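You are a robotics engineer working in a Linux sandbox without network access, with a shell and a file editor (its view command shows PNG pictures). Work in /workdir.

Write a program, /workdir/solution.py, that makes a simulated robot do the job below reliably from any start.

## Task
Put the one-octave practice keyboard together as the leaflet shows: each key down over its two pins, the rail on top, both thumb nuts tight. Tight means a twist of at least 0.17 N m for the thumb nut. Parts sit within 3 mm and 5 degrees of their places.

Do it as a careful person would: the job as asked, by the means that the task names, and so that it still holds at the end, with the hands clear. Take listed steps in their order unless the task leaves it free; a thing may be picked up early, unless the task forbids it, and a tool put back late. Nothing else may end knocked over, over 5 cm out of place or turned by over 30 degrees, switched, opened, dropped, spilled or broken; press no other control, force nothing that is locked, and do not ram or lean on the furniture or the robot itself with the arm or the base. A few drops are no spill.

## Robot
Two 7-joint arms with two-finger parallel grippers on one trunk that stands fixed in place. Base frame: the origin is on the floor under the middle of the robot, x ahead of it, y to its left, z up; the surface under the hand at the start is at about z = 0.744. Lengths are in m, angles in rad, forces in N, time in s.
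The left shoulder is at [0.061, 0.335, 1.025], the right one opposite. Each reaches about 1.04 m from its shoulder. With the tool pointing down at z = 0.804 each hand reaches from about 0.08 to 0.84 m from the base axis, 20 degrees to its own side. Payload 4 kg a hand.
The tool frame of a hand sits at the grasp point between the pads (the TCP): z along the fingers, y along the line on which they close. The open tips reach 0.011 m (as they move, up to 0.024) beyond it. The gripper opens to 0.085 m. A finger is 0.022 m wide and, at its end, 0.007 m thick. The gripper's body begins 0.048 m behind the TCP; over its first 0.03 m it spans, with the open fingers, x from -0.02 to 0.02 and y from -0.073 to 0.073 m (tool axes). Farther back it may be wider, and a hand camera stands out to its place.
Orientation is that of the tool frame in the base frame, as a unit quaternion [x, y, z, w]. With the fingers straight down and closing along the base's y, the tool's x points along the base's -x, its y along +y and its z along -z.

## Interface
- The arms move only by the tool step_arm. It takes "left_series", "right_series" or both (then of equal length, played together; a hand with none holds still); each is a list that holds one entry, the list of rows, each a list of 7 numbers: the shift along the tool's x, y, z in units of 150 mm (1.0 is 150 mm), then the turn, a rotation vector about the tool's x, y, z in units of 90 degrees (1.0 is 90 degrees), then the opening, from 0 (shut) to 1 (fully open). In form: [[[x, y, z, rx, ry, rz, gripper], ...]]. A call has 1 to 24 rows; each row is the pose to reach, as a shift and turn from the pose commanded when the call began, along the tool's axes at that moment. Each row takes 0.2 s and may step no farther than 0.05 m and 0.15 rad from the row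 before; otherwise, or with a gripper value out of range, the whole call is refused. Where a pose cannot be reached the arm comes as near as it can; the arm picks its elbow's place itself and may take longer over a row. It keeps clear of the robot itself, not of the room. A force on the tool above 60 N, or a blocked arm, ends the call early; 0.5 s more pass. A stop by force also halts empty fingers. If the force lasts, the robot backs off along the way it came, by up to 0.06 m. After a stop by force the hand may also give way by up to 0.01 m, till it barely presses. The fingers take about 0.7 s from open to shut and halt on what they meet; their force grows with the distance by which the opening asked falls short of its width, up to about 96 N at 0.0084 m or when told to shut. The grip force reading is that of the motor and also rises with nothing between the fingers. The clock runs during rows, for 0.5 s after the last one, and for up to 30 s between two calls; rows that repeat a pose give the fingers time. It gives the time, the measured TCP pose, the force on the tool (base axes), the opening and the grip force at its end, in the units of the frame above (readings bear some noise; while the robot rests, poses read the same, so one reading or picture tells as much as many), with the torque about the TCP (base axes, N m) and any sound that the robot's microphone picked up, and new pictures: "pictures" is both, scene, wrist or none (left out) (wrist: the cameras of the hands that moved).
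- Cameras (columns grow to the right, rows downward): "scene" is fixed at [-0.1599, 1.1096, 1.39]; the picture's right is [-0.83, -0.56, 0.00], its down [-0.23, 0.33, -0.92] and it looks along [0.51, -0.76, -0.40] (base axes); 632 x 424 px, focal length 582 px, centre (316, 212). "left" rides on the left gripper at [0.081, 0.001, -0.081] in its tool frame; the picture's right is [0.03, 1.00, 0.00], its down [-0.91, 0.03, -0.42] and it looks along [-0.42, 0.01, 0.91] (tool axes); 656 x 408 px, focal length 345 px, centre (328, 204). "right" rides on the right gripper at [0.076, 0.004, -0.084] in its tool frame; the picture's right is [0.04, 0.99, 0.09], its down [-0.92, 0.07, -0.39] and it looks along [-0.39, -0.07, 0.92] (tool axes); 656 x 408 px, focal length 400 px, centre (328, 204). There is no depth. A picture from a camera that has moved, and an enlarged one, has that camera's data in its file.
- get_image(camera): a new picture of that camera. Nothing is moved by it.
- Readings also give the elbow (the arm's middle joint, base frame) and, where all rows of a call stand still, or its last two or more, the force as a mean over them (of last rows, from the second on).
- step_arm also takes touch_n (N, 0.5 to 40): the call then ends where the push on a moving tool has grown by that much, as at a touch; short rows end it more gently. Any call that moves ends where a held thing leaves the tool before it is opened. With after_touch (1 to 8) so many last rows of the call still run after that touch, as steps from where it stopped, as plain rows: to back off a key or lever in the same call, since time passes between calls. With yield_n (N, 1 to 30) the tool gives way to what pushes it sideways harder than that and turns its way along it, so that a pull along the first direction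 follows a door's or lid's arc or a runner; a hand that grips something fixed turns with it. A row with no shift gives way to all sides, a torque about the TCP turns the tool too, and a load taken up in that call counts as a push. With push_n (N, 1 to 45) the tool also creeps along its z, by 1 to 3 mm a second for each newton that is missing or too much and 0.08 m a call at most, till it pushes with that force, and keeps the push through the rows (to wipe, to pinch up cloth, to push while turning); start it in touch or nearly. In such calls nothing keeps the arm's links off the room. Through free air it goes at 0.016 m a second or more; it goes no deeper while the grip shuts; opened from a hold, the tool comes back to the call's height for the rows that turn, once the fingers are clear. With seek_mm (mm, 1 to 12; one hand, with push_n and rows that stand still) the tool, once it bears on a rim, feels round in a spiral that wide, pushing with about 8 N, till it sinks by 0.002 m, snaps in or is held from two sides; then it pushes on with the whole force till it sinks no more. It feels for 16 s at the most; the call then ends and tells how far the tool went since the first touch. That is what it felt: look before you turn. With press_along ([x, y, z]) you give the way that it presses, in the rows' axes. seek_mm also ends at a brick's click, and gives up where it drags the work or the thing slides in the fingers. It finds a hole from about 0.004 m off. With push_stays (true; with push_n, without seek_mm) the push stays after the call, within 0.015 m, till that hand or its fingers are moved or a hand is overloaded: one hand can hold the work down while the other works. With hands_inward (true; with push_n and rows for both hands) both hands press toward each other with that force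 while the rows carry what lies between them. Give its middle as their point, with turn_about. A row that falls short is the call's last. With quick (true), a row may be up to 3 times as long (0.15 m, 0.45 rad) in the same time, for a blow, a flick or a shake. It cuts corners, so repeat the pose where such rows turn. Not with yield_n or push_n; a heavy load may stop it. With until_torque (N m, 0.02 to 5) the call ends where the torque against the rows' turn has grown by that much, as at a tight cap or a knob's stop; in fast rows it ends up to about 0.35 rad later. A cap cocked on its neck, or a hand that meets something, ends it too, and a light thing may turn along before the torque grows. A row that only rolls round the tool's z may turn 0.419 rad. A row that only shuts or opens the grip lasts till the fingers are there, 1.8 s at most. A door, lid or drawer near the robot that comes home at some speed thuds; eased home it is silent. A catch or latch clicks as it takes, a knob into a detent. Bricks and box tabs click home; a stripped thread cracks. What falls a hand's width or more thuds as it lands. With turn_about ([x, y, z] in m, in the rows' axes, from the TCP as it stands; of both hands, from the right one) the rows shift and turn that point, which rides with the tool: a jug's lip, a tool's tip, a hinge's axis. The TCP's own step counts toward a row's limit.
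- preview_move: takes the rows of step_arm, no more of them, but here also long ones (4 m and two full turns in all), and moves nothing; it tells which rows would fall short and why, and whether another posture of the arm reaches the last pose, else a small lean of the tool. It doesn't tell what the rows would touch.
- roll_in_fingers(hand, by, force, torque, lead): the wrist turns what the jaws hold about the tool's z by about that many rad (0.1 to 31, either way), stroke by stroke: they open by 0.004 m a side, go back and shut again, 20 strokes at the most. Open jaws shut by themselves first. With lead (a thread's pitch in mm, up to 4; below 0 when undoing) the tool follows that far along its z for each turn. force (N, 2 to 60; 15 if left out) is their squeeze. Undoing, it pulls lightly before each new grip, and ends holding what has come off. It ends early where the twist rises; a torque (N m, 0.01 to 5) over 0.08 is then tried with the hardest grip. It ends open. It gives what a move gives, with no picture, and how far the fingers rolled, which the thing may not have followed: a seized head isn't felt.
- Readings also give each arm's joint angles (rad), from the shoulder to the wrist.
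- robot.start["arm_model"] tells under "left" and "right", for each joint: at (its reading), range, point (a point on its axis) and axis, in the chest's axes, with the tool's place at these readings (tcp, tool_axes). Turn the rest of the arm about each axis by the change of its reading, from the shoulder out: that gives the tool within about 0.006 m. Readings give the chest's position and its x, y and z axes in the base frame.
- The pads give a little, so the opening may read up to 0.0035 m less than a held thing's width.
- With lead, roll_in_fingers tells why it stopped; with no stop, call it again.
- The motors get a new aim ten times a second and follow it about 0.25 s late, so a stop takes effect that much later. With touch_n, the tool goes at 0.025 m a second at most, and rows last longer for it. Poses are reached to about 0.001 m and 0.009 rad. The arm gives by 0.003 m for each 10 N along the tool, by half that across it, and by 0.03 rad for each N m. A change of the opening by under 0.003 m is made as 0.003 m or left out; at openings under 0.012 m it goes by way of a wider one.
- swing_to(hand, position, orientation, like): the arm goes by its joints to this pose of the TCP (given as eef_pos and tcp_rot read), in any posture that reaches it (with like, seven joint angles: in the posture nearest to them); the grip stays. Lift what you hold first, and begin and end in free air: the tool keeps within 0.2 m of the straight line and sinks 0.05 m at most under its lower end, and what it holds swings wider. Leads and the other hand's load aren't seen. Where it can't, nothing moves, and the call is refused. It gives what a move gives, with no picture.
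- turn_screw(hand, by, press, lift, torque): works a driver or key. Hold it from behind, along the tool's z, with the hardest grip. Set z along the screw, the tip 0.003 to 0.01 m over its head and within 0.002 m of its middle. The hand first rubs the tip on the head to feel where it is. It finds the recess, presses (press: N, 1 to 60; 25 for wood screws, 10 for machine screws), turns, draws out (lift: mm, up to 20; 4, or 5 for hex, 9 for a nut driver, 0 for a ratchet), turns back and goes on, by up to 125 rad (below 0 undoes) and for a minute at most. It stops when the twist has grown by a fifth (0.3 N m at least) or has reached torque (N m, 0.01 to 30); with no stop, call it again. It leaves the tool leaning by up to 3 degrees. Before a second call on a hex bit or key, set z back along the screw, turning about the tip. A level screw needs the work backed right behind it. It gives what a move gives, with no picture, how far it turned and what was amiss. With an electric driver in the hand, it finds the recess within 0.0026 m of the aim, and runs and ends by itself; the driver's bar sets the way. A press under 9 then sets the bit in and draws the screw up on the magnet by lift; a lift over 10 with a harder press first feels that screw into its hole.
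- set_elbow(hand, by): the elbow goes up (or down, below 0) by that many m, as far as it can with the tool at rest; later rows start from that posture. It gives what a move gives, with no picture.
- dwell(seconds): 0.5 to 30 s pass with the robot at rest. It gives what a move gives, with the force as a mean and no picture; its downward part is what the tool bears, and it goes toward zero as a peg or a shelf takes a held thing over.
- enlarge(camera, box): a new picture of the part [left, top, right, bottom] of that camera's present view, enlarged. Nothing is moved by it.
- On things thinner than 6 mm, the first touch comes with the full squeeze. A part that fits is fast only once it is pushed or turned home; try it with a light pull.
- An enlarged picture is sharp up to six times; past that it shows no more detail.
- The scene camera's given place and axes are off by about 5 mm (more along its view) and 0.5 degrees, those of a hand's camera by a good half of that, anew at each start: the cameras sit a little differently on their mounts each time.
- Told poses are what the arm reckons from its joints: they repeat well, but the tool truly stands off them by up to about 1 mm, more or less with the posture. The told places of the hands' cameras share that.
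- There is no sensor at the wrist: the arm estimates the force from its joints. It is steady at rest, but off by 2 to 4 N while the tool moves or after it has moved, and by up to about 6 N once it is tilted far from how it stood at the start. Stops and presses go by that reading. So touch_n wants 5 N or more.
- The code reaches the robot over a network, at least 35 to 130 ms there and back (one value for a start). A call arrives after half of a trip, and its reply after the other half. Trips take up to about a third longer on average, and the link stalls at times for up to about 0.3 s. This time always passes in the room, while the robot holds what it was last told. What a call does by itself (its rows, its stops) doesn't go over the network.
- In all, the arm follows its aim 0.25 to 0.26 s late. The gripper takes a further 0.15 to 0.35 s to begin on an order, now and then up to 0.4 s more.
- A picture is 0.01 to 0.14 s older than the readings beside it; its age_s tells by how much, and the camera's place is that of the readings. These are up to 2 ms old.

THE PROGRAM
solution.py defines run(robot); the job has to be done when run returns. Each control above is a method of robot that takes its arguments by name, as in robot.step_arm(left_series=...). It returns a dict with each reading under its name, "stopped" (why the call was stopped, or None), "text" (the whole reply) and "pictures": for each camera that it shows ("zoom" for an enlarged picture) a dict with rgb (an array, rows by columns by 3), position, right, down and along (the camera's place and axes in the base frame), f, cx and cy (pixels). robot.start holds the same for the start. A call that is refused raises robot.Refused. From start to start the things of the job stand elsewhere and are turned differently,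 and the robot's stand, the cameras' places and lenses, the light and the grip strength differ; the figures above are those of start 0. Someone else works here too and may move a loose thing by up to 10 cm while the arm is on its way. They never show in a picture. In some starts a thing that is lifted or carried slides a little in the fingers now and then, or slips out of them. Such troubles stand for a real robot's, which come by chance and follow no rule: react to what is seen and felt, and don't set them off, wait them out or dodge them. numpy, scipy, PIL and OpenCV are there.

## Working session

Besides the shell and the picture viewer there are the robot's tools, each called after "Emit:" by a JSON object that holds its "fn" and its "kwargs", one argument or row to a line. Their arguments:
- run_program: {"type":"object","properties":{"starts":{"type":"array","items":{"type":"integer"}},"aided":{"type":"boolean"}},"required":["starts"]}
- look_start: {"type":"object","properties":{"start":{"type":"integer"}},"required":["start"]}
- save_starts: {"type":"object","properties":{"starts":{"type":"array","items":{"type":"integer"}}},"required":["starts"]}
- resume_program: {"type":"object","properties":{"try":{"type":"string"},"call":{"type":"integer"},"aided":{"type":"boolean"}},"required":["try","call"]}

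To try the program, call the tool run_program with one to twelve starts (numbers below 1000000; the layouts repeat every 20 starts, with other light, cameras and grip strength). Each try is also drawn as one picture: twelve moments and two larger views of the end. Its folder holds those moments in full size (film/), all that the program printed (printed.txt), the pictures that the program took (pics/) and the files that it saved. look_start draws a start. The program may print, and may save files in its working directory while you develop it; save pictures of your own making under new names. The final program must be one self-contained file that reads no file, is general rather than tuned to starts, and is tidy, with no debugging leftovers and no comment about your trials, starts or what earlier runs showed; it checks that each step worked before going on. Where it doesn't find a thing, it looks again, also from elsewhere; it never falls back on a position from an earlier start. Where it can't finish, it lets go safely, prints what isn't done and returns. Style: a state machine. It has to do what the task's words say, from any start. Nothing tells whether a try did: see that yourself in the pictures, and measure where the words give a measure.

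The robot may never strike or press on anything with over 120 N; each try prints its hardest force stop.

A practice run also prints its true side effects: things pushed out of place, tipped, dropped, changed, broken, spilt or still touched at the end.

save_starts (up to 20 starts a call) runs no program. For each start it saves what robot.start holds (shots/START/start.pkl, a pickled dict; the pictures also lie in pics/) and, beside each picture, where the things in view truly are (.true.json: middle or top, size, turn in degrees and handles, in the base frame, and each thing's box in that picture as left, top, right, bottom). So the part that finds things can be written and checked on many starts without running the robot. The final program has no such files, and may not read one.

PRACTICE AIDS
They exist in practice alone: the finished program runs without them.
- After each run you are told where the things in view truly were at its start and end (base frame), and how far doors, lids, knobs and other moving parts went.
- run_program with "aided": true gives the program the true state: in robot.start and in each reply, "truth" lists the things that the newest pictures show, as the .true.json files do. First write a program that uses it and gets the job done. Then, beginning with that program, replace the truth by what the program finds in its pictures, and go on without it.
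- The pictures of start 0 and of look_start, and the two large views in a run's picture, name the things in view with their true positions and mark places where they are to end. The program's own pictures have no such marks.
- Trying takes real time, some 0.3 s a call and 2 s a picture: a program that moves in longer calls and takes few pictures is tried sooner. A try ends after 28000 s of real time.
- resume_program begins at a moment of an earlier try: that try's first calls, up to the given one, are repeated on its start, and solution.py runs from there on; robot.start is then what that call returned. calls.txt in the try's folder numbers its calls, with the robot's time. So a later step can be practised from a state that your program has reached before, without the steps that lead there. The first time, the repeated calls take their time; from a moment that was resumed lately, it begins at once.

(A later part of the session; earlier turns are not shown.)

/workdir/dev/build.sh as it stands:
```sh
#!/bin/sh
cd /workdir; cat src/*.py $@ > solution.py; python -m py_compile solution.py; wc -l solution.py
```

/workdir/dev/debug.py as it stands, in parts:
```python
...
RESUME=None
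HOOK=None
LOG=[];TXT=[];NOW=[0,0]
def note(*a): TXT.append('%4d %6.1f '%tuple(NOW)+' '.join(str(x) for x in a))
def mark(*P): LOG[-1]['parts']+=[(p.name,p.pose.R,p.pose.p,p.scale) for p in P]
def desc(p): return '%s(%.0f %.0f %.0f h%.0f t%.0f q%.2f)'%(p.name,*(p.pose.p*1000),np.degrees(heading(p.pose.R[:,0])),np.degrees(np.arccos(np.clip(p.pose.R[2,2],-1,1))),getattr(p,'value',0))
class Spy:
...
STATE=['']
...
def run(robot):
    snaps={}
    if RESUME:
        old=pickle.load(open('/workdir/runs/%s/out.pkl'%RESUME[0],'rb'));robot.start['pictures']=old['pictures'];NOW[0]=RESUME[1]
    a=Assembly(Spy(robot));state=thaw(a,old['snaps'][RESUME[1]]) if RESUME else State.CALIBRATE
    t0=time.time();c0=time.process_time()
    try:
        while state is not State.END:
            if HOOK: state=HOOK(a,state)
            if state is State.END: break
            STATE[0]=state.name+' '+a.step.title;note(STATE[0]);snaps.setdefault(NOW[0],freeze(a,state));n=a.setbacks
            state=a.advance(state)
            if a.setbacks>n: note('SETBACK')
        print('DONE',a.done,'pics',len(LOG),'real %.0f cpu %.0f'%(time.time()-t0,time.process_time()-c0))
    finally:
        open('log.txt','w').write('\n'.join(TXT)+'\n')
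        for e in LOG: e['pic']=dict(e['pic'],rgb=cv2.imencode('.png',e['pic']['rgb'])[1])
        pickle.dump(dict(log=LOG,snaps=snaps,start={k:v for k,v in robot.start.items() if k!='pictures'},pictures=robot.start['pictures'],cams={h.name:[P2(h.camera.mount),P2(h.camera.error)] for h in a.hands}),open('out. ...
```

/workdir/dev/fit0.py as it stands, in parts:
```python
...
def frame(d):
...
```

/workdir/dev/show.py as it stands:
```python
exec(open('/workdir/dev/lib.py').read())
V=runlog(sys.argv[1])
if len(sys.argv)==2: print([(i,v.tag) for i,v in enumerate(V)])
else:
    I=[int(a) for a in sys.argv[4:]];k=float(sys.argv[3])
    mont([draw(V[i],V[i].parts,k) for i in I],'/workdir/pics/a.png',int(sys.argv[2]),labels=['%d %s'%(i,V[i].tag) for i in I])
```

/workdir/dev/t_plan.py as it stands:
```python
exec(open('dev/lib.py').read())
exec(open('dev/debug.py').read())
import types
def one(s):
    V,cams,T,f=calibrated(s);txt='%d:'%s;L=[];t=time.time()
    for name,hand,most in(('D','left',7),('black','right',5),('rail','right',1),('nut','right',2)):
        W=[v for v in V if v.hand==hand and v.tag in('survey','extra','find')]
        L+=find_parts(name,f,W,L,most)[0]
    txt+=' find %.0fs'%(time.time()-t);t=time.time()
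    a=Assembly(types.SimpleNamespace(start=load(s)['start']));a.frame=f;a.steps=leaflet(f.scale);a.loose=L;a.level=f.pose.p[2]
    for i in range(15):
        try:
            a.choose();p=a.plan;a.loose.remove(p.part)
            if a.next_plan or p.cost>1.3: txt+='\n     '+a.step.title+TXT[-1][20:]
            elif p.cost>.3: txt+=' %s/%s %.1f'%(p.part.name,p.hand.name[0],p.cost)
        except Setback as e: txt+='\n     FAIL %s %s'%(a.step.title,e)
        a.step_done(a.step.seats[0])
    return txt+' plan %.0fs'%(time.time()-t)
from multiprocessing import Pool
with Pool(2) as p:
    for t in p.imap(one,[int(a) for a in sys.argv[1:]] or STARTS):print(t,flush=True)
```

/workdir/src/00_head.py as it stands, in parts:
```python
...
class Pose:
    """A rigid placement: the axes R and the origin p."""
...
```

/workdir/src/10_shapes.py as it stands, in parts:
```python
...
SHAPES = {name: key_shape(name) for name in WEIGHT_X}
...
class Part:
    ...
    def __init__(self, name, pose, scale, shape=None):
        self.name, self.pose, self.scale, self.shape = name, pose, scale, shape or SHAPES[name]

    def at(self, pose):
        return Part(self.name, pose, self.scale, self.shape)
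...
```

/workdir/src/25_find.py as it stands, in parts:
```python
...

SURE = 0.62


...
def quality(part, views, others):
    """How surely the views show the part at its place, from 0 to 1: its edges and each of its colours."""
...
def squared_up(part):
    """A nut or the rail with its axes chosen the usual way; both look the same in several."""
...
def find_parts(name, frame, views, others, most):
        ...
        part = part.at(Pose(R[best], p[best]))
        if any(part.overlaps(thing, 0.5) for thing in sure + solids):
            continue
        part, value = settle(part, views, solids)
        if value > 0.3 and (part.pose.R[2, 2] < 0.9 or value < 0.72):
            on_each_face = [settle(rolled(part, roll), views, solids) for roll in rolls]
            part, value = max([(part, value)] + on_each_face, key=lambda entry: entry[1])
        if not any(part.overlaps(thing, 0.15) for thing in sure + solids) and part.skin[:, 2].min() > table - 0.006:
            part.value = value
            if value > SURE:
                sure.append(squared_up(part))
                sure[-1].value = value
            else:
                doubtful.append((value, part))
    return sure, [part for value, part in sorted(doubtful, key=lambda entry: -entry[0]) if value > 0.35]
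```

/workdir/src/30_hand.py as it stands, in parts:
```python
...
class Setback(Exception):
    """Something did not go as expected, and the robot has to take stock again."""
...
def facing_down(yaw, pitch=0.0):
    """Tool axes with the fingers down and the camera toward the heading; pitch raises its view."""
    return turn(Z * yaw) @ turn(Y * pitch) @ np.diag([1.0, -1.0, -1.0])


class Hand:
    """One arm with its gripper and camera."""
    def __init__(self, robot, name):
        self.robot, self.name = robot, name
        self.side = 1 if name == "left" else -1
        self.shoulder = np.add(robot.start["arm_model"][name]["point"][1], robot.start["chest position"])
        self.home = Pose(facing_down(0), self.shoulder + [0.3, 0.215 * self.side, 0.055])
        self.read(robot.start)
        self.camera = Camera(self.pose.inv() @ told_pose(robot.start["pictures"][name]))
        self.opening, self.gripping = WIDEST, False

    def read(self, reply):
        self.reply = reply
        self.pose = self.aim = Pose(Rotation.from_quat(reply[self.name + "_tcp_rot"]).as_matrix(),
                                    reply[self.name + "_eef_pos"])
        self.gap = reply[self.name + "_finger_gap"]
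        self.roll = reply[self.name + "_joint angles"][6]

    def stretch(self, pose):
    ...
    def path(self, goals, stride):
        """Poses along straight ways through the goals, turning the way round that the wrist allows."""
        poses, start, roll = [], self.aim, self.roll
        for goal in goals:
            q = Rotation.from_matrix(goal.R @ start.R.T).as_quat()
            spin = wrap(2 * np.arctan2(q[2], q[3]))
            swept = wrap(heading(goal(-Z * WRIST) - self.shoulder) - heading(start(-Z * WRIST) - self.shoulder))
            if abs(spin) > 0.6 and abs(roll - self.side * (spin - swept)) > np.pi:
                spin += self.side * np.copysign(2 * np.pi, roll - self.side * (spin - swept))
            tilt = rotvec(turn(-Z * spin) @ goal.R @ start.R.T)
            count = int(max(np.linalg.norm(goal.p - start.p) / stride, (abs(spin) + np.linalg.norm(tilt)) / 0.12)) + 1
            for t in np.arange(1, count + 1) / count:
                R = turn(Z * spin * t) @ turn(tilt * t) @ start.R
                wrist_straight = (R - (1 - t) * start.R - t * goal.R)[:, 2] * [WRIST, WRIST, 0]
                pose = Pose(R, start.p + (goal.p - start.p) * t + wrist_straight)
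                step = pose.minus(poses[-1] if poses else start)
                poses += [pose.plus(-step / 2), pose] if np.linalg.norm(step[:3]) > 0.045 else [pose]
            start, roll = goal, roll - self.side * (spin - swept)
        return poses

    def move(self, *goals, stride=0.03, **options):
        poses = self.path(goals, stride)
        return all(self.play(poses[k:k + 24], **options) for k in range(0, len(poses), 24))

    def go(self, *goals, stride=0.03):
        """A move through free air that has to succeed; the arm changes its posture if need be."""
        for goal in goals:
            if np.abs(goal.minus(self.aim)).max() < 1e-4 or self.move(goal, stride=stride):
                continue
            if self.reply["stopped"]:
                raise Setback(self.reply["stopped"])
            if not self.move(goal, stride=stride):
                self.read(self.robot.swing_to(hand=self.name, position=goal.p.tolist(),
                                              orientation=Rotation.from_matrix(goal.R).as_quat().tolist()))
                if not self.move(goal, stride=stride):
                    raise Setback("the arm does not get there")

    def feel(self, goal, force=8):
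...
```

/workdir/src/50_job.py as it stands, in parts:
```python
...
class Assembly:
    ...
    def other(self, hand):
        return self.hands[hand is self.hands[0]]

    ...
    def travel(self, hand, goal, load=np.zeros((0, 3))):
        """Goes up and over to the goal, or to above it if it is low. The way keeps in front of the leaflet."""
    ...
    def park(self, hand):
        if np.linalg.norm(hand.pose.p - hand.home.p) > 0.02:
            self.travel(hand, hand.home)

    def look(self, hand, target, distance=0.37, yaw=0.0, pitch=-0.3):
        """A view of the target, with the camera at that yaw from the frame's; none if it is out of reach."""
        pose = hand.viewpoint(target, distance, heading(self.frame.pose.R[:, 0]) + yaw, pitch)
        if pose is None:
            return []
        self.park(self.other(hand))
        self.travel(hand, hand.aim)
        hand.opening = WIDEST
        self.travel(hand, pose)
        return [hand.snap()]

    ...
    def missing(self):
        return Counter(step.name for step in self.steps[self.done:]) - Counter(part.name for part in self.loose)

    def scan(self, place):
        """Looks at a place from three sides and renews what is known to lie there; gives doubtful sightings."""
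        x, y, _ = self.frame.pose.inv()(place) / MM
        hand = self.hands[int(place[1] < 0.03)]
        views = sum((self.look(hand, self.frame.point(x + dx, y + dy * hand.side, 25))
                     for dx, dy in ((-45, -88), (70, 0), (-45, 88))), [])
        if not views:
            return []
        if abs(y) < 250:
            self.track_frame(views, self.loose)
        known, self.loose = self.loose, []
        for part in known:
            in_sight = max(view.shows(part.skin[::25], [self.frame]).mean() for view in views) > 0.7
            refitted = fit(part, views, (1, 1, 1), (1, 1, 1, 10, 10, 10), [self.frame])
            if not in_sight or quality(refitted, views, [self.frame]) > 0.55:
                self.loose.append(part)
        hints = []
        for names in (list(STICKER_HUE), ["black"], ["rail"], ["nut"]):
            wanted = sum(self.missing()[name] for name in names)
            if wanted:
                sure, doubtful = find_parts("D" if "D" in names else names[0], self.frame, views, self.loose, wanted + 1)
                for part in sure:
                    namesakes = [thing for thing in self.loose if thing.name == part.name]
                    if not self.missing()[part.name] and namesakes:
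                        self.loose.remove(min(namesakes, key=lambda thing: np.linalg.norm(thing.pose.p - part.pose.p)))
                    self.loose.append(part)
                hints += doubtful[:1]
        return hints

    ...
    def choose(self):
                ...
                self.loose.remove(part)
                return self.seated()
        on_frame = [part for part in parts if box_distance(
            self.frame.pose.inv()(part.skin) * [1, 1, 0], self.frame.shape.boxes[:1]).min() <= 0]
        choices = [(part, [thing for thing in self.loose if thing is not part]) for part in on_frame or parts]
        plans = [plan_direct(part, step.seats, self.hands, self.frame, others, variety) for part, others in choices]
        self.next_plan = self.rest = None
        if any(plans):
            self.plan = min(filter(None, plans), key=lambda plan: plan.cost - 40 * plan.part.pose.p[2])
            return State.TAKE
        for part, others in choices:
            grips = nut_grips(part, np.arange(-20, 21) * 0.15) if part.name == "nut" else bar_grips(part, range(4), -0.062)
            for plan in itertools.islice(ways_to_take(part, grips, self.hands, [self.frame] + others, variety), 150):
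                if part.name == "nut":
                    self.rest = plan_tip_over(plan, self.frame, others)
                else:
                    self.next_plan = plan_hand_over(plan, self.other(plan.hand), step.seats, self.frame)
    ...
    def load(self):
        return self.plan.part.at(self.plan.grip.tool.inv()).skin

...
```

```bash
cd /workdir && sed -n 4,6p runs/014_start11/log.txt; sed -n 7p runs/014_start11/log.txt; grep -E "SHORT|plan|swing|SETBACK" runs/014_start11/log.txt | tail -n +11 | cut -c1-200 | head -60; python - <<'E'
import pickle,numpy as np
np.set_printoptions(precision=3,suppress=True,linewidth=170)
d=pickle.load(open('runs/014_start11/out.pkl','rb'))
for h in('left','right'):
    for k,v in d['start']['arm_model'][h].items(): print(h,k,np.array(v).tolist())
E
```

```text
  30   81.8     scan pic 9 [0.4  0.31 0.73] new G(403 430 747 h4 t0 q0.88) F(411 321 747 h4 t0 q0.87) B(391 261 747 h-179 t0 q0.83) D(381 351 747 h-177 t0 q0.84) C(388 482 747 h-174 t0 q0.87) A(397 389 747 h-174 t0 q0.89) E(373 530 747 h-174 t0 q0.90) black(427 -71 748 h4 t1 q0.83) rail(437 330 754 h-177 t84 q0.75) gone hints rail(364 326 751 h-177 t88 q0.61)
  36  118.8     scan pic 12 [0.39 0.55 0.73] new rail(403 328 740 h-177 t78 q0.73) gone rail(437 330 754 h-177 t84 q0.75) hints black(204 495 777 h94 t157 q0.38) rail(385 234 823 h-177 t86 q0.59) nut(579 709 749 h-115 t4 q0.60)
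  43  135.6     frame pic 15 True [-0.34 -1.45  0.74 -0.32  0.48 -0.86] 0.82
  43  135.6     scan pic 15 [ 0.42 -0.1   0.73] new black(431 -115 747 h-177 t0 q0.85) black(454 -191 746 h-178 t0 q0.89) black(439 -232 747 h-3 t0 q0.92) black(427 -73 748 h3 t0 q0.83) black(415 -160 747 h-0 t0 q0.85) rail(456 -167 746 h2 t89 q0.63) nut(440 -435 730 h0 t0 q0.90) nut(529 -321 739 h0 t0 q0.90) gone black(427 -71 748 h4 t1 q0.83) rail(403 328 740 h-177 t78 q0.73) hints black(226 36 777 h94 t164 q0.38)
 254  522.0     plan B(391 261 747 h-179 t0 q0.83) left cost 0.00 x 35 rot [0. 0. 0.] slant 0.00 open 23.3  
 267  552.2     SHORT left [0.4  0.03 0.86] [ -0.76   5.71   0.24  -1.75  -1.64 -55.85] [3.061, -1.1, 1.655, 1.819, 1.129, 1.386, -1.67]
 268  553.0     SHORT left [0.4  0.03 0.86] [  1.04   4.81   0.74  -9.7   -3.84 -41.85] [3.058, -1.098, 1.655, 1.817, 1.129, 1.375, -1.681]
 268  553.0 SETBACK
 284  583.7     plan B(390 261 747 h-179 t0 q0.89) left cost 0.00 x 35 rot [0. 0. 0.] slant 0.00 open 23.3  
 295  638.3     SHORT left [0.4  0.03 0.86] [ -0.47   5.15  -0.68  -3.93   2.89 -57.59] [3.06, -1.147, 1.607, 1.813, 1.161, 1.436, -1.686]
 296  639.1     SHORT left [0.4  0.03 0.86] [ -0.27   5.05  -0.58  -1.88   0.94 -49.59] [3.061, -1.127, 1.63, 1.813, 1.147, 1.412, -1.684]
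 296  639.1 SETBACK
 312  669.5     plan B(390 260 747 h-179 t0 q0.89) left cost 0.21 x 35 rot [0. 0. 0.] slant 0.00 open 23.3  
 323  724.0     SHORT left [0.4  0.03 0.86] [  1.39   4.09   0.    -4.45  -7.65 -45.61] [3.061, -1.119, 1.634, 1.815, 1.152, 1.407, -1.689]
 324  724.8     SHORT left [0.4  0.03 0.86] [  1.49   3.29   1.2   -6.65   0.29 -29.6 ] [3.061, -1.1, 1.656, 1.806, 1.126, 1.386, -1.684]
 324  724.8 SETBACK
 339  755.0     plan B(391 261 747 h-179 t0 q0.87) left cost 0.28 x 45 rot [0. 0. 0.] slant 0.00 open 23.3  
 351  810.7     SHORT left [0.4  0.03 0.86] [  0.42   3.51   0.89  -8.28   1.34 -45.69] [3.058, -1.121, 1.632, 1.81, 1.145, 1.407, -1.682]
 352  811.5     SHORT left [0.4  0.03 0.86] [  0.22   3.81   0.59  -6.23  -0.61 -39.69] [3.058, -1.119, 1.634, 1.812, 1.143, 1.405, -1.689]
 352  811.5 SETBACK
 367  841.8     plan B(392 261 747 h-179 t0 q0.87) left cost 0.46 x 35 rot [0.   0.   0.15] slant 0.00 open 23.3  
 379  899.3     SHORT left [0.48 0.04 0.86] [-15.07   0.11   0.09   1.73  -3.15  10.24] [3.061, -1.237, 1.627, 1.492, 1.089, 1.564, -1.454]
 380  900.1     SHORT left [0.48 0.04 0.86] [-7.27  0.51 -0.11 -4.55 -3.31  6.7 ] [3.061, -1.21, 1.676, 1.47, 1.056, 1.531, -1.405]
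 380  900.1 SETBACK
 397  932.9     plan B(393 261 747 h-179 t0 q0.86) left cost 0.25 x 35 rot [0. 0. 0.] slant 0.00 open 23.3  
 408  987.6     SHORT left [0.4  0.03 0.86] [  0.57   4.59  -0.06  -2.64  -2.46 -53.81] [3.061, -1.152, 1.597, 1.81, 1.171, 1.45, -1.695]
 409  988.4     SHORT left [0.4  0.03 0.86] [  2.27   3.39   0.94  -2.65  -2.47 -39.81] [3.063, -1.148, 1.6, 1.803, 1.168, 1.45, -1.705]
 409  988.4 SETBACK
 424 1018.1     plan B(392 261 747 h-179 t0 q0.87) left cost 0.23 x 35 rot [0. 0. 0.] slant 0.00 open 23.3  
 435 1072.9     SHORT left [0.4  0.03 0.86] [ -0.69   5.65  -0.03  -0.7    0.97 -79.12] [3.06, -1.162, 1.585, 1.813, 1.176, 1.463, -1.677]
 436 1073.7     SHORT left [0.4  0.03 0.86] [  1.11   4.55   0.57  -2.66  -1.09 -53.12] [3.061, -1.159, 1.59, 1.806, 1.173, 1.459, -1.696]
 436 1073.7 SETBACK
 452 1105.8     plan B(393 262 747 h-179 t0 q0.88) left cost 0.53 x 33 rot [0.   0.   0.15] slant 0.00 open 23.3  
 473 1175.1     plan black(454 -191 746 h-178 t0 q0.89) right cost 0.00 x 35 rot [0. 0. 0.] slant 0.00 open 23.3  
 495 1217.7     plan rail(456 -167 746 h2 t89 q0.63) right cost 0.00 x -62 rot [-1.57  0.    0.  ] slant 0.00 open 28.4 THEN rail(356 -6 876 h180 t45 q0.00) left cost 0.00 x 25 rot [0. 0. 0.] slant 0.
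 498 1223.7 SETBACK
 507 1236.1     plan rail(413 -284 747 h-178 t1 q0.94) right cost 0.00 x 25 rot [0. 0. 0.] slant 0.00 open 25.5  
 518 1260.1     SHORT right [0.41 0.13 0.86] [  -5.77 -169.44    0.9     5.04   -2.59  618.03] [3.061, -1.134, 1.63, 1.799, 1.159, 1.417, 0.565]
 519 1260.9     SHORT right [0.41 0.13 0.86] [  -4.97 -169.34    0.9     5.05   -2.6   609.08] [3.061, -1.134, 1.632, 1.796, 1.157, 1.415, 0.56]
 519 1260.9 SETBACK
 533 1287.1     plan rail(414 -283 747 h-178 t0 q0.93) right cost 0.01 x 25 rot [0. 0. 0.] slant 0.00 open 25.5  
 543 1309.6     SHORT right [0.41 0.13 0.86] [  -9.17 -173.44   -0.9     2.08    0.22  646.66] [3.056, -1.183, 1.576, 1.815, 1.194, 1.471, 0.557]
 544 1310.5     SHORT right [0.41 0.13 0.86] [  -8.07 -172.24   -1.      3.48    1.69  646.66] [3.058, -1.141, 1.625, 1.808, 1.162, 1.424, 0.583]
 544 1310.5 SETBACK
 559 1337.4     plan rail(413 -282 748 h2 t0 q0.93) right cost 0.29 x 25 rot [0. 0. 0.] slant 0.00 open 25.5  
 570 1360.1     SHORT right [0.41 0.08 0.86] [   -0.4   -120.7      0.54     3.46    -1.29 -1539.28] [3.061, -1.206, 1.559, 1.777, 1.213, 1.51, 1.536]
 571 1360.9     SHORT right [0.41 0.08 0.86] [    0.8   -119.8      0.44     3.45    -1.27 -1521.3 ] [3.063, -1.208, 1.559, 1.772, 1.215, 1.511, 1.555]
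 571 1360.9 SETBACK
 586 1386.7     plan rail(413 -283 747 h-178 t0 q0.93) right cost 0.28 x -29 rot [3.14 0.   3.14] slant 0.00 open 25.5  
 597 1409.3     SHORT right [0.41 0.08 0.86] [    0.68  -114.57     1.23     6.4      5.05 -1503.22] [3.058, -1.178, 1.59, 1.772, 1.189, 1.47, 1.593]
 598 1410.1     SHORT right [0.41 0.08 0.86] [    0.98  -114.17     0.73     7.91     6.64 -1495.23] [3.06, -1.182, 1.59, 1.77, 1.19, 1.47, 1.602]
 598 1410.1 SETBACK
 613 1436.1     plan rail(414 -282 748 h3 t0 q0.95) right cost 0.47 x 25 rot [0.   0.   0.15] slant 0.00 open 25.5  
 623 1455.4     SHORT right [0.41 0.08 0.86] [ -5.88 -72.03   0.     5.21  -3.27 337.18] [3.061, -1.183, 1.611, 1.747, 1.15, 1.321, -2.812]
 624 1456.3     SHORT right [0.41 0.08 0.86] [ -5.38 -72.93   0.     5.25  -0.55 339.04] [3.058, -1.183, 1.613, 1.745, 1.147, 1.321, -2.808]
 624 1456.3 SETBACK
 640 1483.2     plan rail(414 -281 747 h-177 t0 q0.94) right cost 0.24 x -38 rot [3.14 0.   3.14] slant 0.00 open 25.5  
 652 1508.3     SHORT right [0.41 0.07 0.86] [    0.46  -106.3      0.82     4.82     3.49 -1422.97] [3.061, -1.145, 1.632, 1.768, 1.161, 1.431, 1.695]
 653 1509.1     SHORT right [0.41 0.07 0.86] [    1.66  -105.1      0.92     9.23    11.3  -1413.01] [3.058, -1.136, 1.642, 1.766, 1.154, 1.414, 1.712]
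 653 1509.1 SETBACK
 668 1535.9     plan rail(414 -281 747 h-177 t0 q0.96) right cost 0.36 x -4 rot [3.14 0.   3.14] slant 0.00 open 25.5  
 677 1554.9     SHORT right [0.41 0.11 0.86] [   3.47 -150.36   -0.83    1.5    -1.91 -603.62] [3.061, -1.138, 1.646, 1.772, 1.159, 1.422, -0.625]
 678 1555.8     SHORT right [0.41 0.11 0.86] [   3.27 -149.16    0.17    1.5    -1.91 -603.62] [3.063, -1.134, 1.646, 1.77, 1.157, 1.422, -0.625]
 678 1555.8 SETBACK
left at [2.19004, -0.7655, 1.28212, 1.5893, 0.74456, 1.75632, 2.29581]
left range [[-3.05433, 3.05433], [-2.19911, 2.19911], [-3.05433, 3.05433], [0.03491, 2.53073], [-3.05433, 3.05433], [-2.04204, 2.04204], [-3.05433, 3.05433]]
left point [[0.06, 0.33, -0.1284], [0.0644, 0.3269, 0.0], [0.1542, 0.4419, 0.1517], [0.2348, 0.5581, 0.3076], [0.367, 0.4026, 0.3502], [0.4362, 0.3247, 0.3696], [0.4363, 0.3249, 0.2022]]
left axis [[0.0, 0.0, -1.0], [0.8143, -0.5805, 0.0], [0.4022, 0.5642, 0.721], [0.633, 0.3976, -0.6643], [0.6539, -0.7339, 0.1839], [0.7463, 0.6656, 0.0024], [0.0014, 0.0021, -1.0]]
left slides [False, False, False, False, False, False, False]
left tcp [0.4365, 0.3252, 0.0601]
left tool_axes [[-1.0, -0.0033, -0.0014], [-0.0033, 1.0, 0.0021], [0.0014, 0.0021, -1.0]]
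right at [0.21939, 0.41242, -0.49166, 1.42297, 0.19513, 1.35385, 2.42322]
right range [[-3.05433, 3.05433], [-2.19911, 2.19911], [-3.05433, 3.05433], [0.03491, 2.53073], [-3.05433, 3.05433], [-2.04204, 2.04204], [-3.05433, 3.05433]]
right point [[0.06, -0.33, -0.1284], [0.0612, -0.3352, 0.0], [0.1449, -0.3231, 0.1927], [0.2232, -0.2999, 0.3867], [0.3727, -0.1611, 0.3432], [0.4505, -0.0929, 0.3204], [0.4505, -0.0927, 0.153]]
right axis [[0.0, 0.0, 1.0], [-0.2176, 0.976, 0.0], [-0.3912, -0.0872, -0.9162], [-0.614, 0.7663, 0.1892], [-0.7357, -0.6424, 0.2146], [-0.6578, 0.7532, -0.0003], [-0.0008, -0.0003, 1.0]]
right slides [False, False, False, False, False, False, False]
right tcp [0.4506, -0.0927, 0.0109]
right tool_axes [[-1.0, 0.0006, -0.0008], [0.0006, 1.0, 0.0003], [0.0008, 0.0003, -1.0]]
```

```bash
cd /workdir && ls runs/014_start11; head -5 runs/014_start11/calls.txt | cut -c1-300; python dev/show.py 014_start11 3 1 7 8 9 13 14 15
```

```text
calls.txt
film
film.png
log.txt
out.pkl
pics
printed.txt
solution.py
1 1.3 s step_arm
2 6.8 s step_arm
3 8.0 s step_arm
4 9.0 s step_arm
5 14.4 s step_arm
```

View /workdir/pics/a.png

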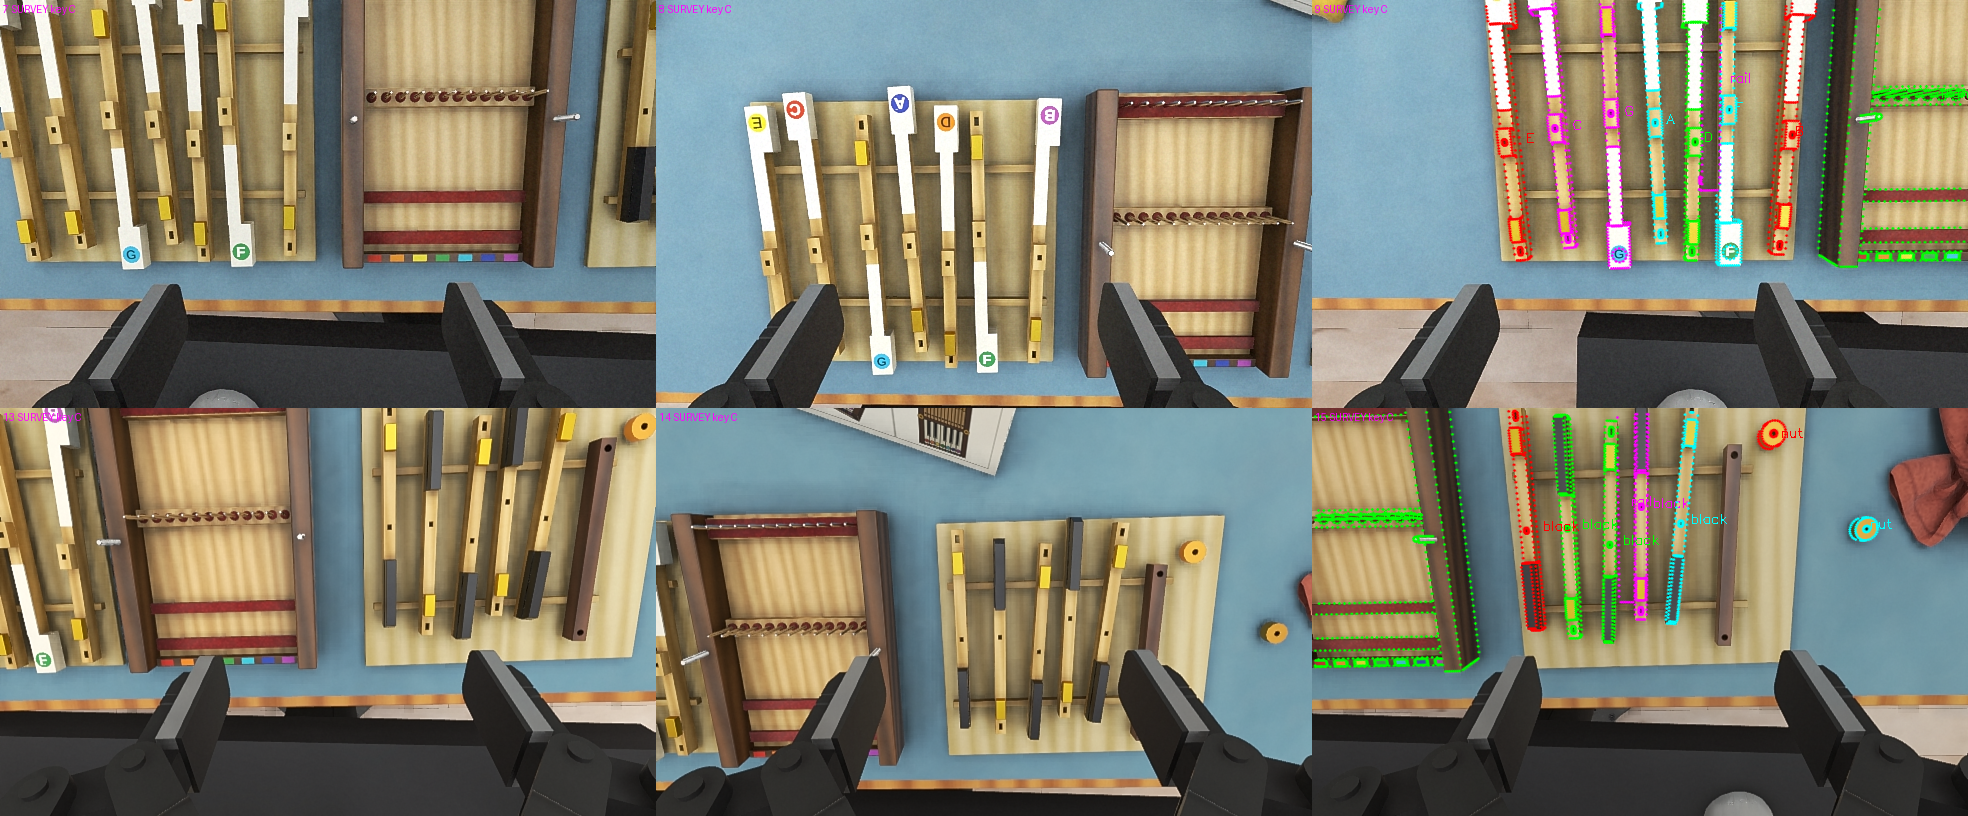

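```bash
cd /workdir && python - <<'E'
s=open('src/30_hand.py').read()
s=s.replace("self.shoulder + [0.3, 0.215 * self.side, 0.055])","self.shoulder + [0.4, 0.22 * self.side, 0.055])")
s=s.replace("""        self.roll = reply[self.name + "_joint angles"][6]
""","""        self.joints = np.array(reply[self.name + "_joint angles"])
""")
s=s.replace("poses, start, roll = [], self.aim, self.roll","poses, start, roll = [], self.aim, self.joints[6]")
s=s.replace("""                self.read(self.robot.swing_to(hand=self.name, position=goal.p.tolist(),
                                              orientation=Rotation.from_matrix(goal.R).as_quat().tolist()))
                if not self.move(goal, stride=stride):
                    raise Setback("the arm does not get there")
""","""                self.swing(goal)
                if not self.move(goal, stride=stride):
                    raise Setback("the arm does not get there")

    def swing(self, goal, **options):
        orientation = Rotation.from_matrix(goal.R).as_quat().tolist()
        self.read(self.robot.swing_to(hand=self.name, position=goal.p.tolist(), orientation=orientation, **options))

    @property
    def wound_up(self):
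        \"\"\"Whether the shoulder is turned backward, which keeps the arm from reaching across.\"\"\"
        return abs(self.joints[0]) > 1.7 or abs(self.joints[0]) > 1.0 and self.joints[1] < 0

    def unwind(self):
        \"\"\"Stands the upper arm upright and turns the shoulder forward, which hardly moves the tool.\"\"\"
        upright = Pose(self.home.R, self.shoulder + (self.home.p - self.shoulder) * [0.8, 0.8, 1])
        self.go(upright)
        self.read(self.robot.set_elbow(hand=self.name, by=0.3))
        self.swing(upright, like=[-0.5, 0.15, 0.0, self.joints[3], 0.0, *self.joints[5:].tolist()])
        self.go(self.home)
""")
open('src/30_hand.py','w').write(s)
E
cat > dev/exp4.py <<'E'
import time
np.set_printoptions(precision=2,suppress=True,linewidth=200)
def run(robot):
    for n in('left','right'):
        h=Hand(robot,n);P=lambda t:print(n[0],t,h.joints,h.reply['time_s'])
        P('start')
        h.go(Pose(h.aim.R,[*h.aim.p[:2],h.home.p[2]]),h.home);P('home')
        if h.wound_up:
            try: h.unwind();P('unw')
            except Exception as e: P(repr(e))
            h.go(Pose(facing_down(0),[.42,-.1*h.side,.95]));P('across')
            h.go(h.home);P('home')
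E
dev/build.sh dev/exp4.py; python - <<'E'
import pickle,glob,numpy as np
for f in sorted(glob.glob('/workdir/shots/*/start.pkl'),key=lambda f:int(f.split('/')[-2])):
    d=pickle.load(open(f,'rb'));print(f.split('/')[-2],np.round(d['left_joint angles'],1),np.round(d['right_joint angles'],1))
E
```

```text
1440 solution.py
0 [ 0.2  0.4 -0.5  1.4  0.2  1.5  2.5] [-0.4  0.3 -1.   1.6  0.3  1.4  2.5]
1 [-0.2  0.6 -0.9  1.4  0.5  1.4  2.4] [-0.5  0.6 -1.2  1.6  0.6  1.4  2.4]
2 [ 0.1  0.3 -0.6  1.4  0.2  1.5  2.5] [-0.4  0.4 -0.9  1.4  0.3  1.4  2.7]
3 [-0.6  0.4 -1.4  1.5  0.4  1.5  2.4] [-0.4  0.3 -1.1  1.5  0.3  1.5  2.5]
4 [-0.1  0.5 -0.7  1.4  0.3  1.4  2.6] [-0.5  0.5 -1.2  1.5  0.5  1.4  2.5]
5 [ 0.5  0.4  0.9  1.5 -0.3  1.4 -2.7] [ 0.3  0.4 -0.4  1.4  0.1  1.4  2.5]
6 [-0.2  0.3 -0.4  1.5  0.1  1.3  2.9] [ 0.1  0.6 -0.6  1.3  0.3  1.3  2.5]
7 [-0.3  0.4 -0.8  1.4  0.3  1.4  2.6] [-0.3  0.6 -1.   1.4  0.5  1.5  2.5]
8 [-0.   0.5 -0.6  1.3  0.3  1.4  2.6] [-0.3  0.3 -0.9  1.5  0.3  1.4  2.5]
9 [-0.4  0.4 -0.9  1.4  0.3  1.5  2.6] [-0.4  0.6 -1.2  1.5  0.6  1.4  2.4]
10 [ 0.1  0.3 -0.5  1.5  0.1  1.4  2.6] [-0.4  0.6 -1.1  1.5  0.6  1.4  2.4]
11 [ 2.2 -0.8  1.3  1.6  0.7  1.8  2.3] [ 0.2  0.4 -0.5  1.4  0.2  1.4  2.4]
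12 [-0.3  0.5 -0.8  1.4  0.3  1.4  2.6] [-0.5  0.6 -1.2  1.6  0.6  1.4  2.4]
13 [-0.2  0.3 -0.4  1.6  0.1  1.3  2.9] [ 0.   0.6 -0.6  1.3  0.3  1.4  2.5]
14 [-0.3  0.6 -1.   1.4  0.5  1.4  2.5] [-0.2  0.6 -0.8  1.4  0.4  1.3  2.5]
15 [ 0.   0.6 -0.6  1.4  0.3  1.3  2.5] [-0.5  0.5 -1.2  1.4  0.5  1.5  2.5]
16 [-0.2  0.5 -0.7  1.5  0.3  1.3  2.6] [-0.4  0.6 -1.1  1.4  0.5  1.5  2.5]
17 [-0.3  0.5 -0.8  1.5  0.3  1.3  2.6] [-0.1  0.3 -0.7  1.4  0.2  1.4  2.5]
18 [ 0.1  0.3 -0.5  1.5  0.1  1.4  2.6] [-0.3  0.6 -1.   1.4  0.5  1.4  2.4]
19 [ 0.3  0.4 -0.4  1.3  0.1  1.5  2.5] [-0.8  0.6 -1.5  1.6  0.6  1.5  2.4]
20 [ 0.1  0.4 -0.6  1.4  0.2  1.5  2.5] [-0.6  0.5 -1.2  1.5  0.5  1.5  2.5]
21 [ 0.1  0.3 -0.5  1.4  0.1  1.5  2.5] [-0.1  0.3 -0.7  1.5  0.2  1.4  2.5]
22 [-0.1  0.5 -0.7  1.4  0.3  1.4  2.6] [-0.5  0.5 -1.1  1.5  0.5  1.4  2.5]
23 [-0.1  0.5 -0.7  1.4  0.3  1.3  2.5] [-0.   0.5 -0.7  1.3  0.3  1.4  2.5]
25 [ 0.   0.7  0.8  1.3 -0.5  1.4 -2.4] [ 0.5  0.5 -0.2  1.4  0.1  1.3  2.4]
26 [-0.3  0.4 -0.8  1.4  0.3  1.4  2.6] [-0.1  0.3 -0.7  1.5  0.2  1.4  2.5]
32 [-0.2  0.5 -0.7  1.5  0.3  1.3  2.6] [-0.6  0.5 -1.2  1.4  0.5  1.5  2.5]
33 [-0.4  0.6 -1.   1.4  0.5  1.4  2.5] [-0.2  0.5 -0.8  1.5  0.4  1.3  2.5]
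34 [-0.2  0.5 -0.7  1.5  0.4  1.3  2.5] [-0.5  0.6 -1.2  1.6  0.6  1.4  2.4]
40 [ 0.1  0.6 -0.6  1.2  0.3  1.4  2.5] [-0.7  0.7 -1.4  1.6  0.7  1.5  2.3]
42 [ 0.1  0.6 -0.6  1.2  0.3  1.4  2.5] [-0.7  0.5 -1.3  1.4  0.5  1.6  2.6]
45 [ 0.6  0.5  1.1  1.6 -0.5  1.3 -2.6] [ 0.3  0.5 -0.4  1.4  0.2  1.3  2.4]
46 [-0.2  0.4 -0.6  1.6  0.2  1.2  2.7] [ 0.3  0.4 -0.4  1.3  0.2  1.5  2.5]
52 [-0.3  0.4 -0.8  1.5  0.3  1.4  2.6] [-0.5  0.3 -1.1  1.6  0.2  1.4  2.6]
53 [-0.5  0.4 -1.3  1.5  0.4  1.5  2.3] [-0.3  0.3 -1.   1.5  0.3  1.5  2.5]
```

Emit:
{"fn": "run_program", "kwargs": {
  "starts": [11],
  "aided": true
}}

```text
start 11: the program crashed; ended at 24 s after 10 calls; force stops 0; side effects: none; picture: runs/015_start11/film.png
truly, at the start (base frame, m): keyboard frame middle [0.413, 0.108, 0.769], turned -87.0 degrees; white key middle [0.404, 0.487, 0.761], turned 96.0 degrees; white key middle [0.398, 0.35, 0.761], turned 93.0 degrees; white key middle [0.391, 0.526, 0.761], turned 96.0 degrees; white key middle [0.394, 0.314, 0.761], turned -87.0 degrees; white key middle [0.386, 0.426, 0.761], turned -86.0 degrees; white key middle [0.414, 0.388, 0.761], turned 96.0 degrees; white key middle [0.407, 0.255, 0.761], turned 91.0 degrees; black key middle [0.432, -0.073, 0.762], turned -87.0 degrees; black key middle [0.424, -0.116, 0.762], turned 93.0 degrees; black key middle [0.42, -0.16, 0.762], turned -90.0 degrees; black key middle [0.448, -0.191, 0.762], turned 92.0 degrees; black key middle [0.444, -0.233, 0.762], turned -93.0 degrees; key rail middle [0.412, -0.284, 0.757], turned 2.0 degrees; thumb nut middle [0.439, -0.434, 0.74], turned -56.0 degrees; thumb nut middle [0.528, -0.321, 0.747], turned 50.0 degrees
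truly, at the end (base frame, m): keyboard frame middle [0.413, 0.108, 0.769], turned -87.0 degrees; white key middle [0.404, 0.487, 0.761], turned 96.0 degrees; white key middle [0.398, 0.35, 0.761], turned 93.0 degrees; white key middle [0.391, 0.526, 0.761], turned 96.0 degrees; white key middle [0.394, 0.314, 0.761], turned -87.0 degrees; white key middle [0.386, 0.426, 0.761], turned -86.0 degrees; white key middle [0.414, 0.388, 0.761], turned 96.0 degrees; white key middle [0.407, 0.255, 0.761], turned 91.0 degrees; black key middle [0.432, -0.073, 0.762], turned -87.0 degrees; black key middle [0.424, -0.116, 0.762], turned 93.0 degrees; black key middle [0.42, -0.16, 0.762], turned -90.0 degrees; black key middle [0.448, -0.191, 0.762], turned 92.0 degrees; black key middle [0.444, -0.233, 0.762], turned -93.0 degrees; key rail middle [0.412, -0.284, 0.757], turned 2.0 degrees; thumb nut middle [0.439, -0.434, 0.74], turned -56.0 degrees; thumb nut middle [0.528, -0.321, 0.747], turned 50.0 degrees
l start [ 2.19 -0.77  1.28  1.59  0.74  1.76  2.29] 0.0
l home [ 2.01 -0.48  2.16  1.33  0.39  1.53  0.19] 8.0
l unw [-0.58  0.36 -0.12  1.31  0.04  1.48  0.46] 18.4
Traceback (most recent call last):
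  File "solution.py", line 1439, in run
    h.go(Pose(facing_down(0),[.42,-.1*h.side,.95]));P('across')
    ~~~~^^^^^^^^^^^^^^^^^^^^^^^^^^^^^^^^^^^^^^^^^^^
  File "solution.py", line 785, in go
    self.swing(goal)
    ~~~~~~~~~~^^^^^^
  File "solution.py", line 791, in swing
    self.read(self.robot.swing_to(hand=self.name, position=goal.p.tolist(), orientation=orientation, **options))
              ~~~~~~~~~~~~~~~~~~~^^^^^^^^^^^^^^^^^^^^^^^^^^^^^^^^^^^^^^^^^^^^^^^^^^^^^^^^^^^^^^^^^^^^^^^^^^^^^^
Refused: it found no way there; nothing moved
```

```bash
cd /workdir
python - <<'E'
s=open('src/25_find.py').read()
s=s.replace("SURE = 0.62\n","""def sure_from(name):
    \"\"\"The quality from which a sighting counts. The plainer a shape, the more it takes.\"\"\"
    return {"rail": 0.8, "nut": 0.68}.get(name, 0.62)
""")
s=s.replace("""            part.value = value
            if value > SURE:
                sure.append(squared_up(part))
                sure[-1].value = value
            else:
                doubtful.append((value, part))
    return sure, [part for value, part in sorted(doubtful, key=lambda entry: -entry[0]) if value > 0.35]
""","""            part = squared_up(part)
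            part.certainty = value
            (sure if value > sure_from(name) else doubtful).append(part)
    doubtful.sort(key=lambda part: -part.certainty)
    return sure, [part for part in doubtful if part.certainty > sure_from(name) - 0.27]
""")
open('src/25_find.py','w').write(s)
s=open('src/10_shapes.py').read()
s=s.replace("""        self.name, self.pose, self.scale, self.shape = name, pose, scale, shape or SHAPES[name]
""","""        self.name, self.pose, self.scale, self.shape = name, pose, scale, shape or SHAPES[name]
        self.certainty = 0.0
""")
open('src/10_shapes.py','w').write(s)
s=open('src/50_job.py').read()
s=s.replace("""                for part in sure:
                    namesakes = [thing for thing in self.loose if thing.name == part.name]
                    if not self.missing()[part.name] and namesakes:
                        self.loose.remove(min(namesakes, key=lambda thing: np.linalg.norm(thing.pose.p - part.pose.p)))
                    self.loose.append(part)
""","""                self.loose += sure
""")
s=s.replace("quality(refitted, views, [self.frame]) > 0.55","quality(refitted, views, [self.frame]) > sure_from(part.name) - 0.07")
s=s.replace("""            self.travel(hand, hand.home)
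""","""            self.travel(hand, hand.home)
        if hand.wound_up:
            hand.unwind()

    def make_way_for(self, hand):
        self.park(self.other(hand))
        if hand.wound_up:
            self.park(hand)
""")
s=s.replace("""        self.park(self.other(hand))
        self.travel(hand, hand.aim)
""","""        self.make_way_for(hand)
        self.travel(hand, hand.aim)
""")
s=s.replace("""        self.park(self.other(hand))
        self.loose.remove(plan.part)
""","""        self.make_way_for(hand)
        self.loose.remove(plan.part)
""")
s=s.replace("""        self.park(self.other(hand))
        self.last_seen = frame.pose(stud.p)
""","""        self.make_way_for(hand)
        self.last_seen = frame.pose(stud.p)
""")
s=s.replace("plan.cost - 40 * plan.part.pose.p[2])","plan.cost - 40 * plan.part.pose.p[2] - plan.part.certainty)")
open('src/50_job.py','w').write(s)
s=open('dev/debug.py').read()
s=s.replace("getattr(p,'value',0)","p.certainty")
s=s.replace("note(STATE[0]);","note(STATE[0],*[h.joints[[0,1,2,6]] for h in a.hands] if state.name in('SEAT','CHOOSE','HAND_OVER','SET_DOWN') else '');")
s=s.replace("if a.setbacks>n: note('SETBACK')","if a.setbacks>n: note('SETBACK');SETB[0]+=1\n            if SETB[0]>MAXSETB: print('DEV ABORT');break")
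s=s.replace("HOOK=None","HOOK=None\nSETB=[0];MAXSETB=5")
open('dev/debug.py','w').write(s)
E
dev/build.sh dev/debug.py; timeout 550 python dev/t_plan.py 0 5 12 13 40 6
```

```text
1502 solution.py
0: find 5s plan 1s
5: find 10s
     FAIL black key left of B the part is not to be found nut/r 0.4 plan 1s
12: find 8s
     key C C(394 620 749 h-28 t88 q0.83) left cost 0.00 x -62 rot [1.57 0.   0.  ] slant 0.00 open 25.7 THEN C(426 7 886 h180 t45 q0.00) right cost 0.45 x 35 rot [ 0.    0.   -0.15] slant 0.00 open 27.7  plan 1s
13: find 10s
     key C C(524 579 757 h4 t89 q0.72) left cost 0.00 x -62 rot [1.57 0.   0.  ] slant 0.00 open 26.5 THEN C(437 7 894 h180 t45 q0.00) right cost 1.22 x 56 rot [ 0.   0.  -0.3] slant 0.00 open 28.4  black/r 0.4 nut/r 0.4 plan 1s
40: find 6s
     black key left of B black(448 -137 758 h-29 t89 q0.82) right cost 0.00 x -62 rot [1.57 0.   0.  ] slant 0.00 open 37.6 THEN black(454 -9 885 h0 t45 q0.00) left cost 0.00 x 35 rot [0. 0. 0.] slant 0.00 open 28.0  plan 1s
6: find 6s
     left thumb nut nut(566 -332 746 h17 t92 q0.78) right cost 2.41 x 0 rot [-0.75  1.57  0.  ] slant 0.00 open 33.7   plan 1s<string>:22: UserWarning: Gimbal lock detected. Setting third angle to zero since it is not possible to uniquely determine all angles.
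```

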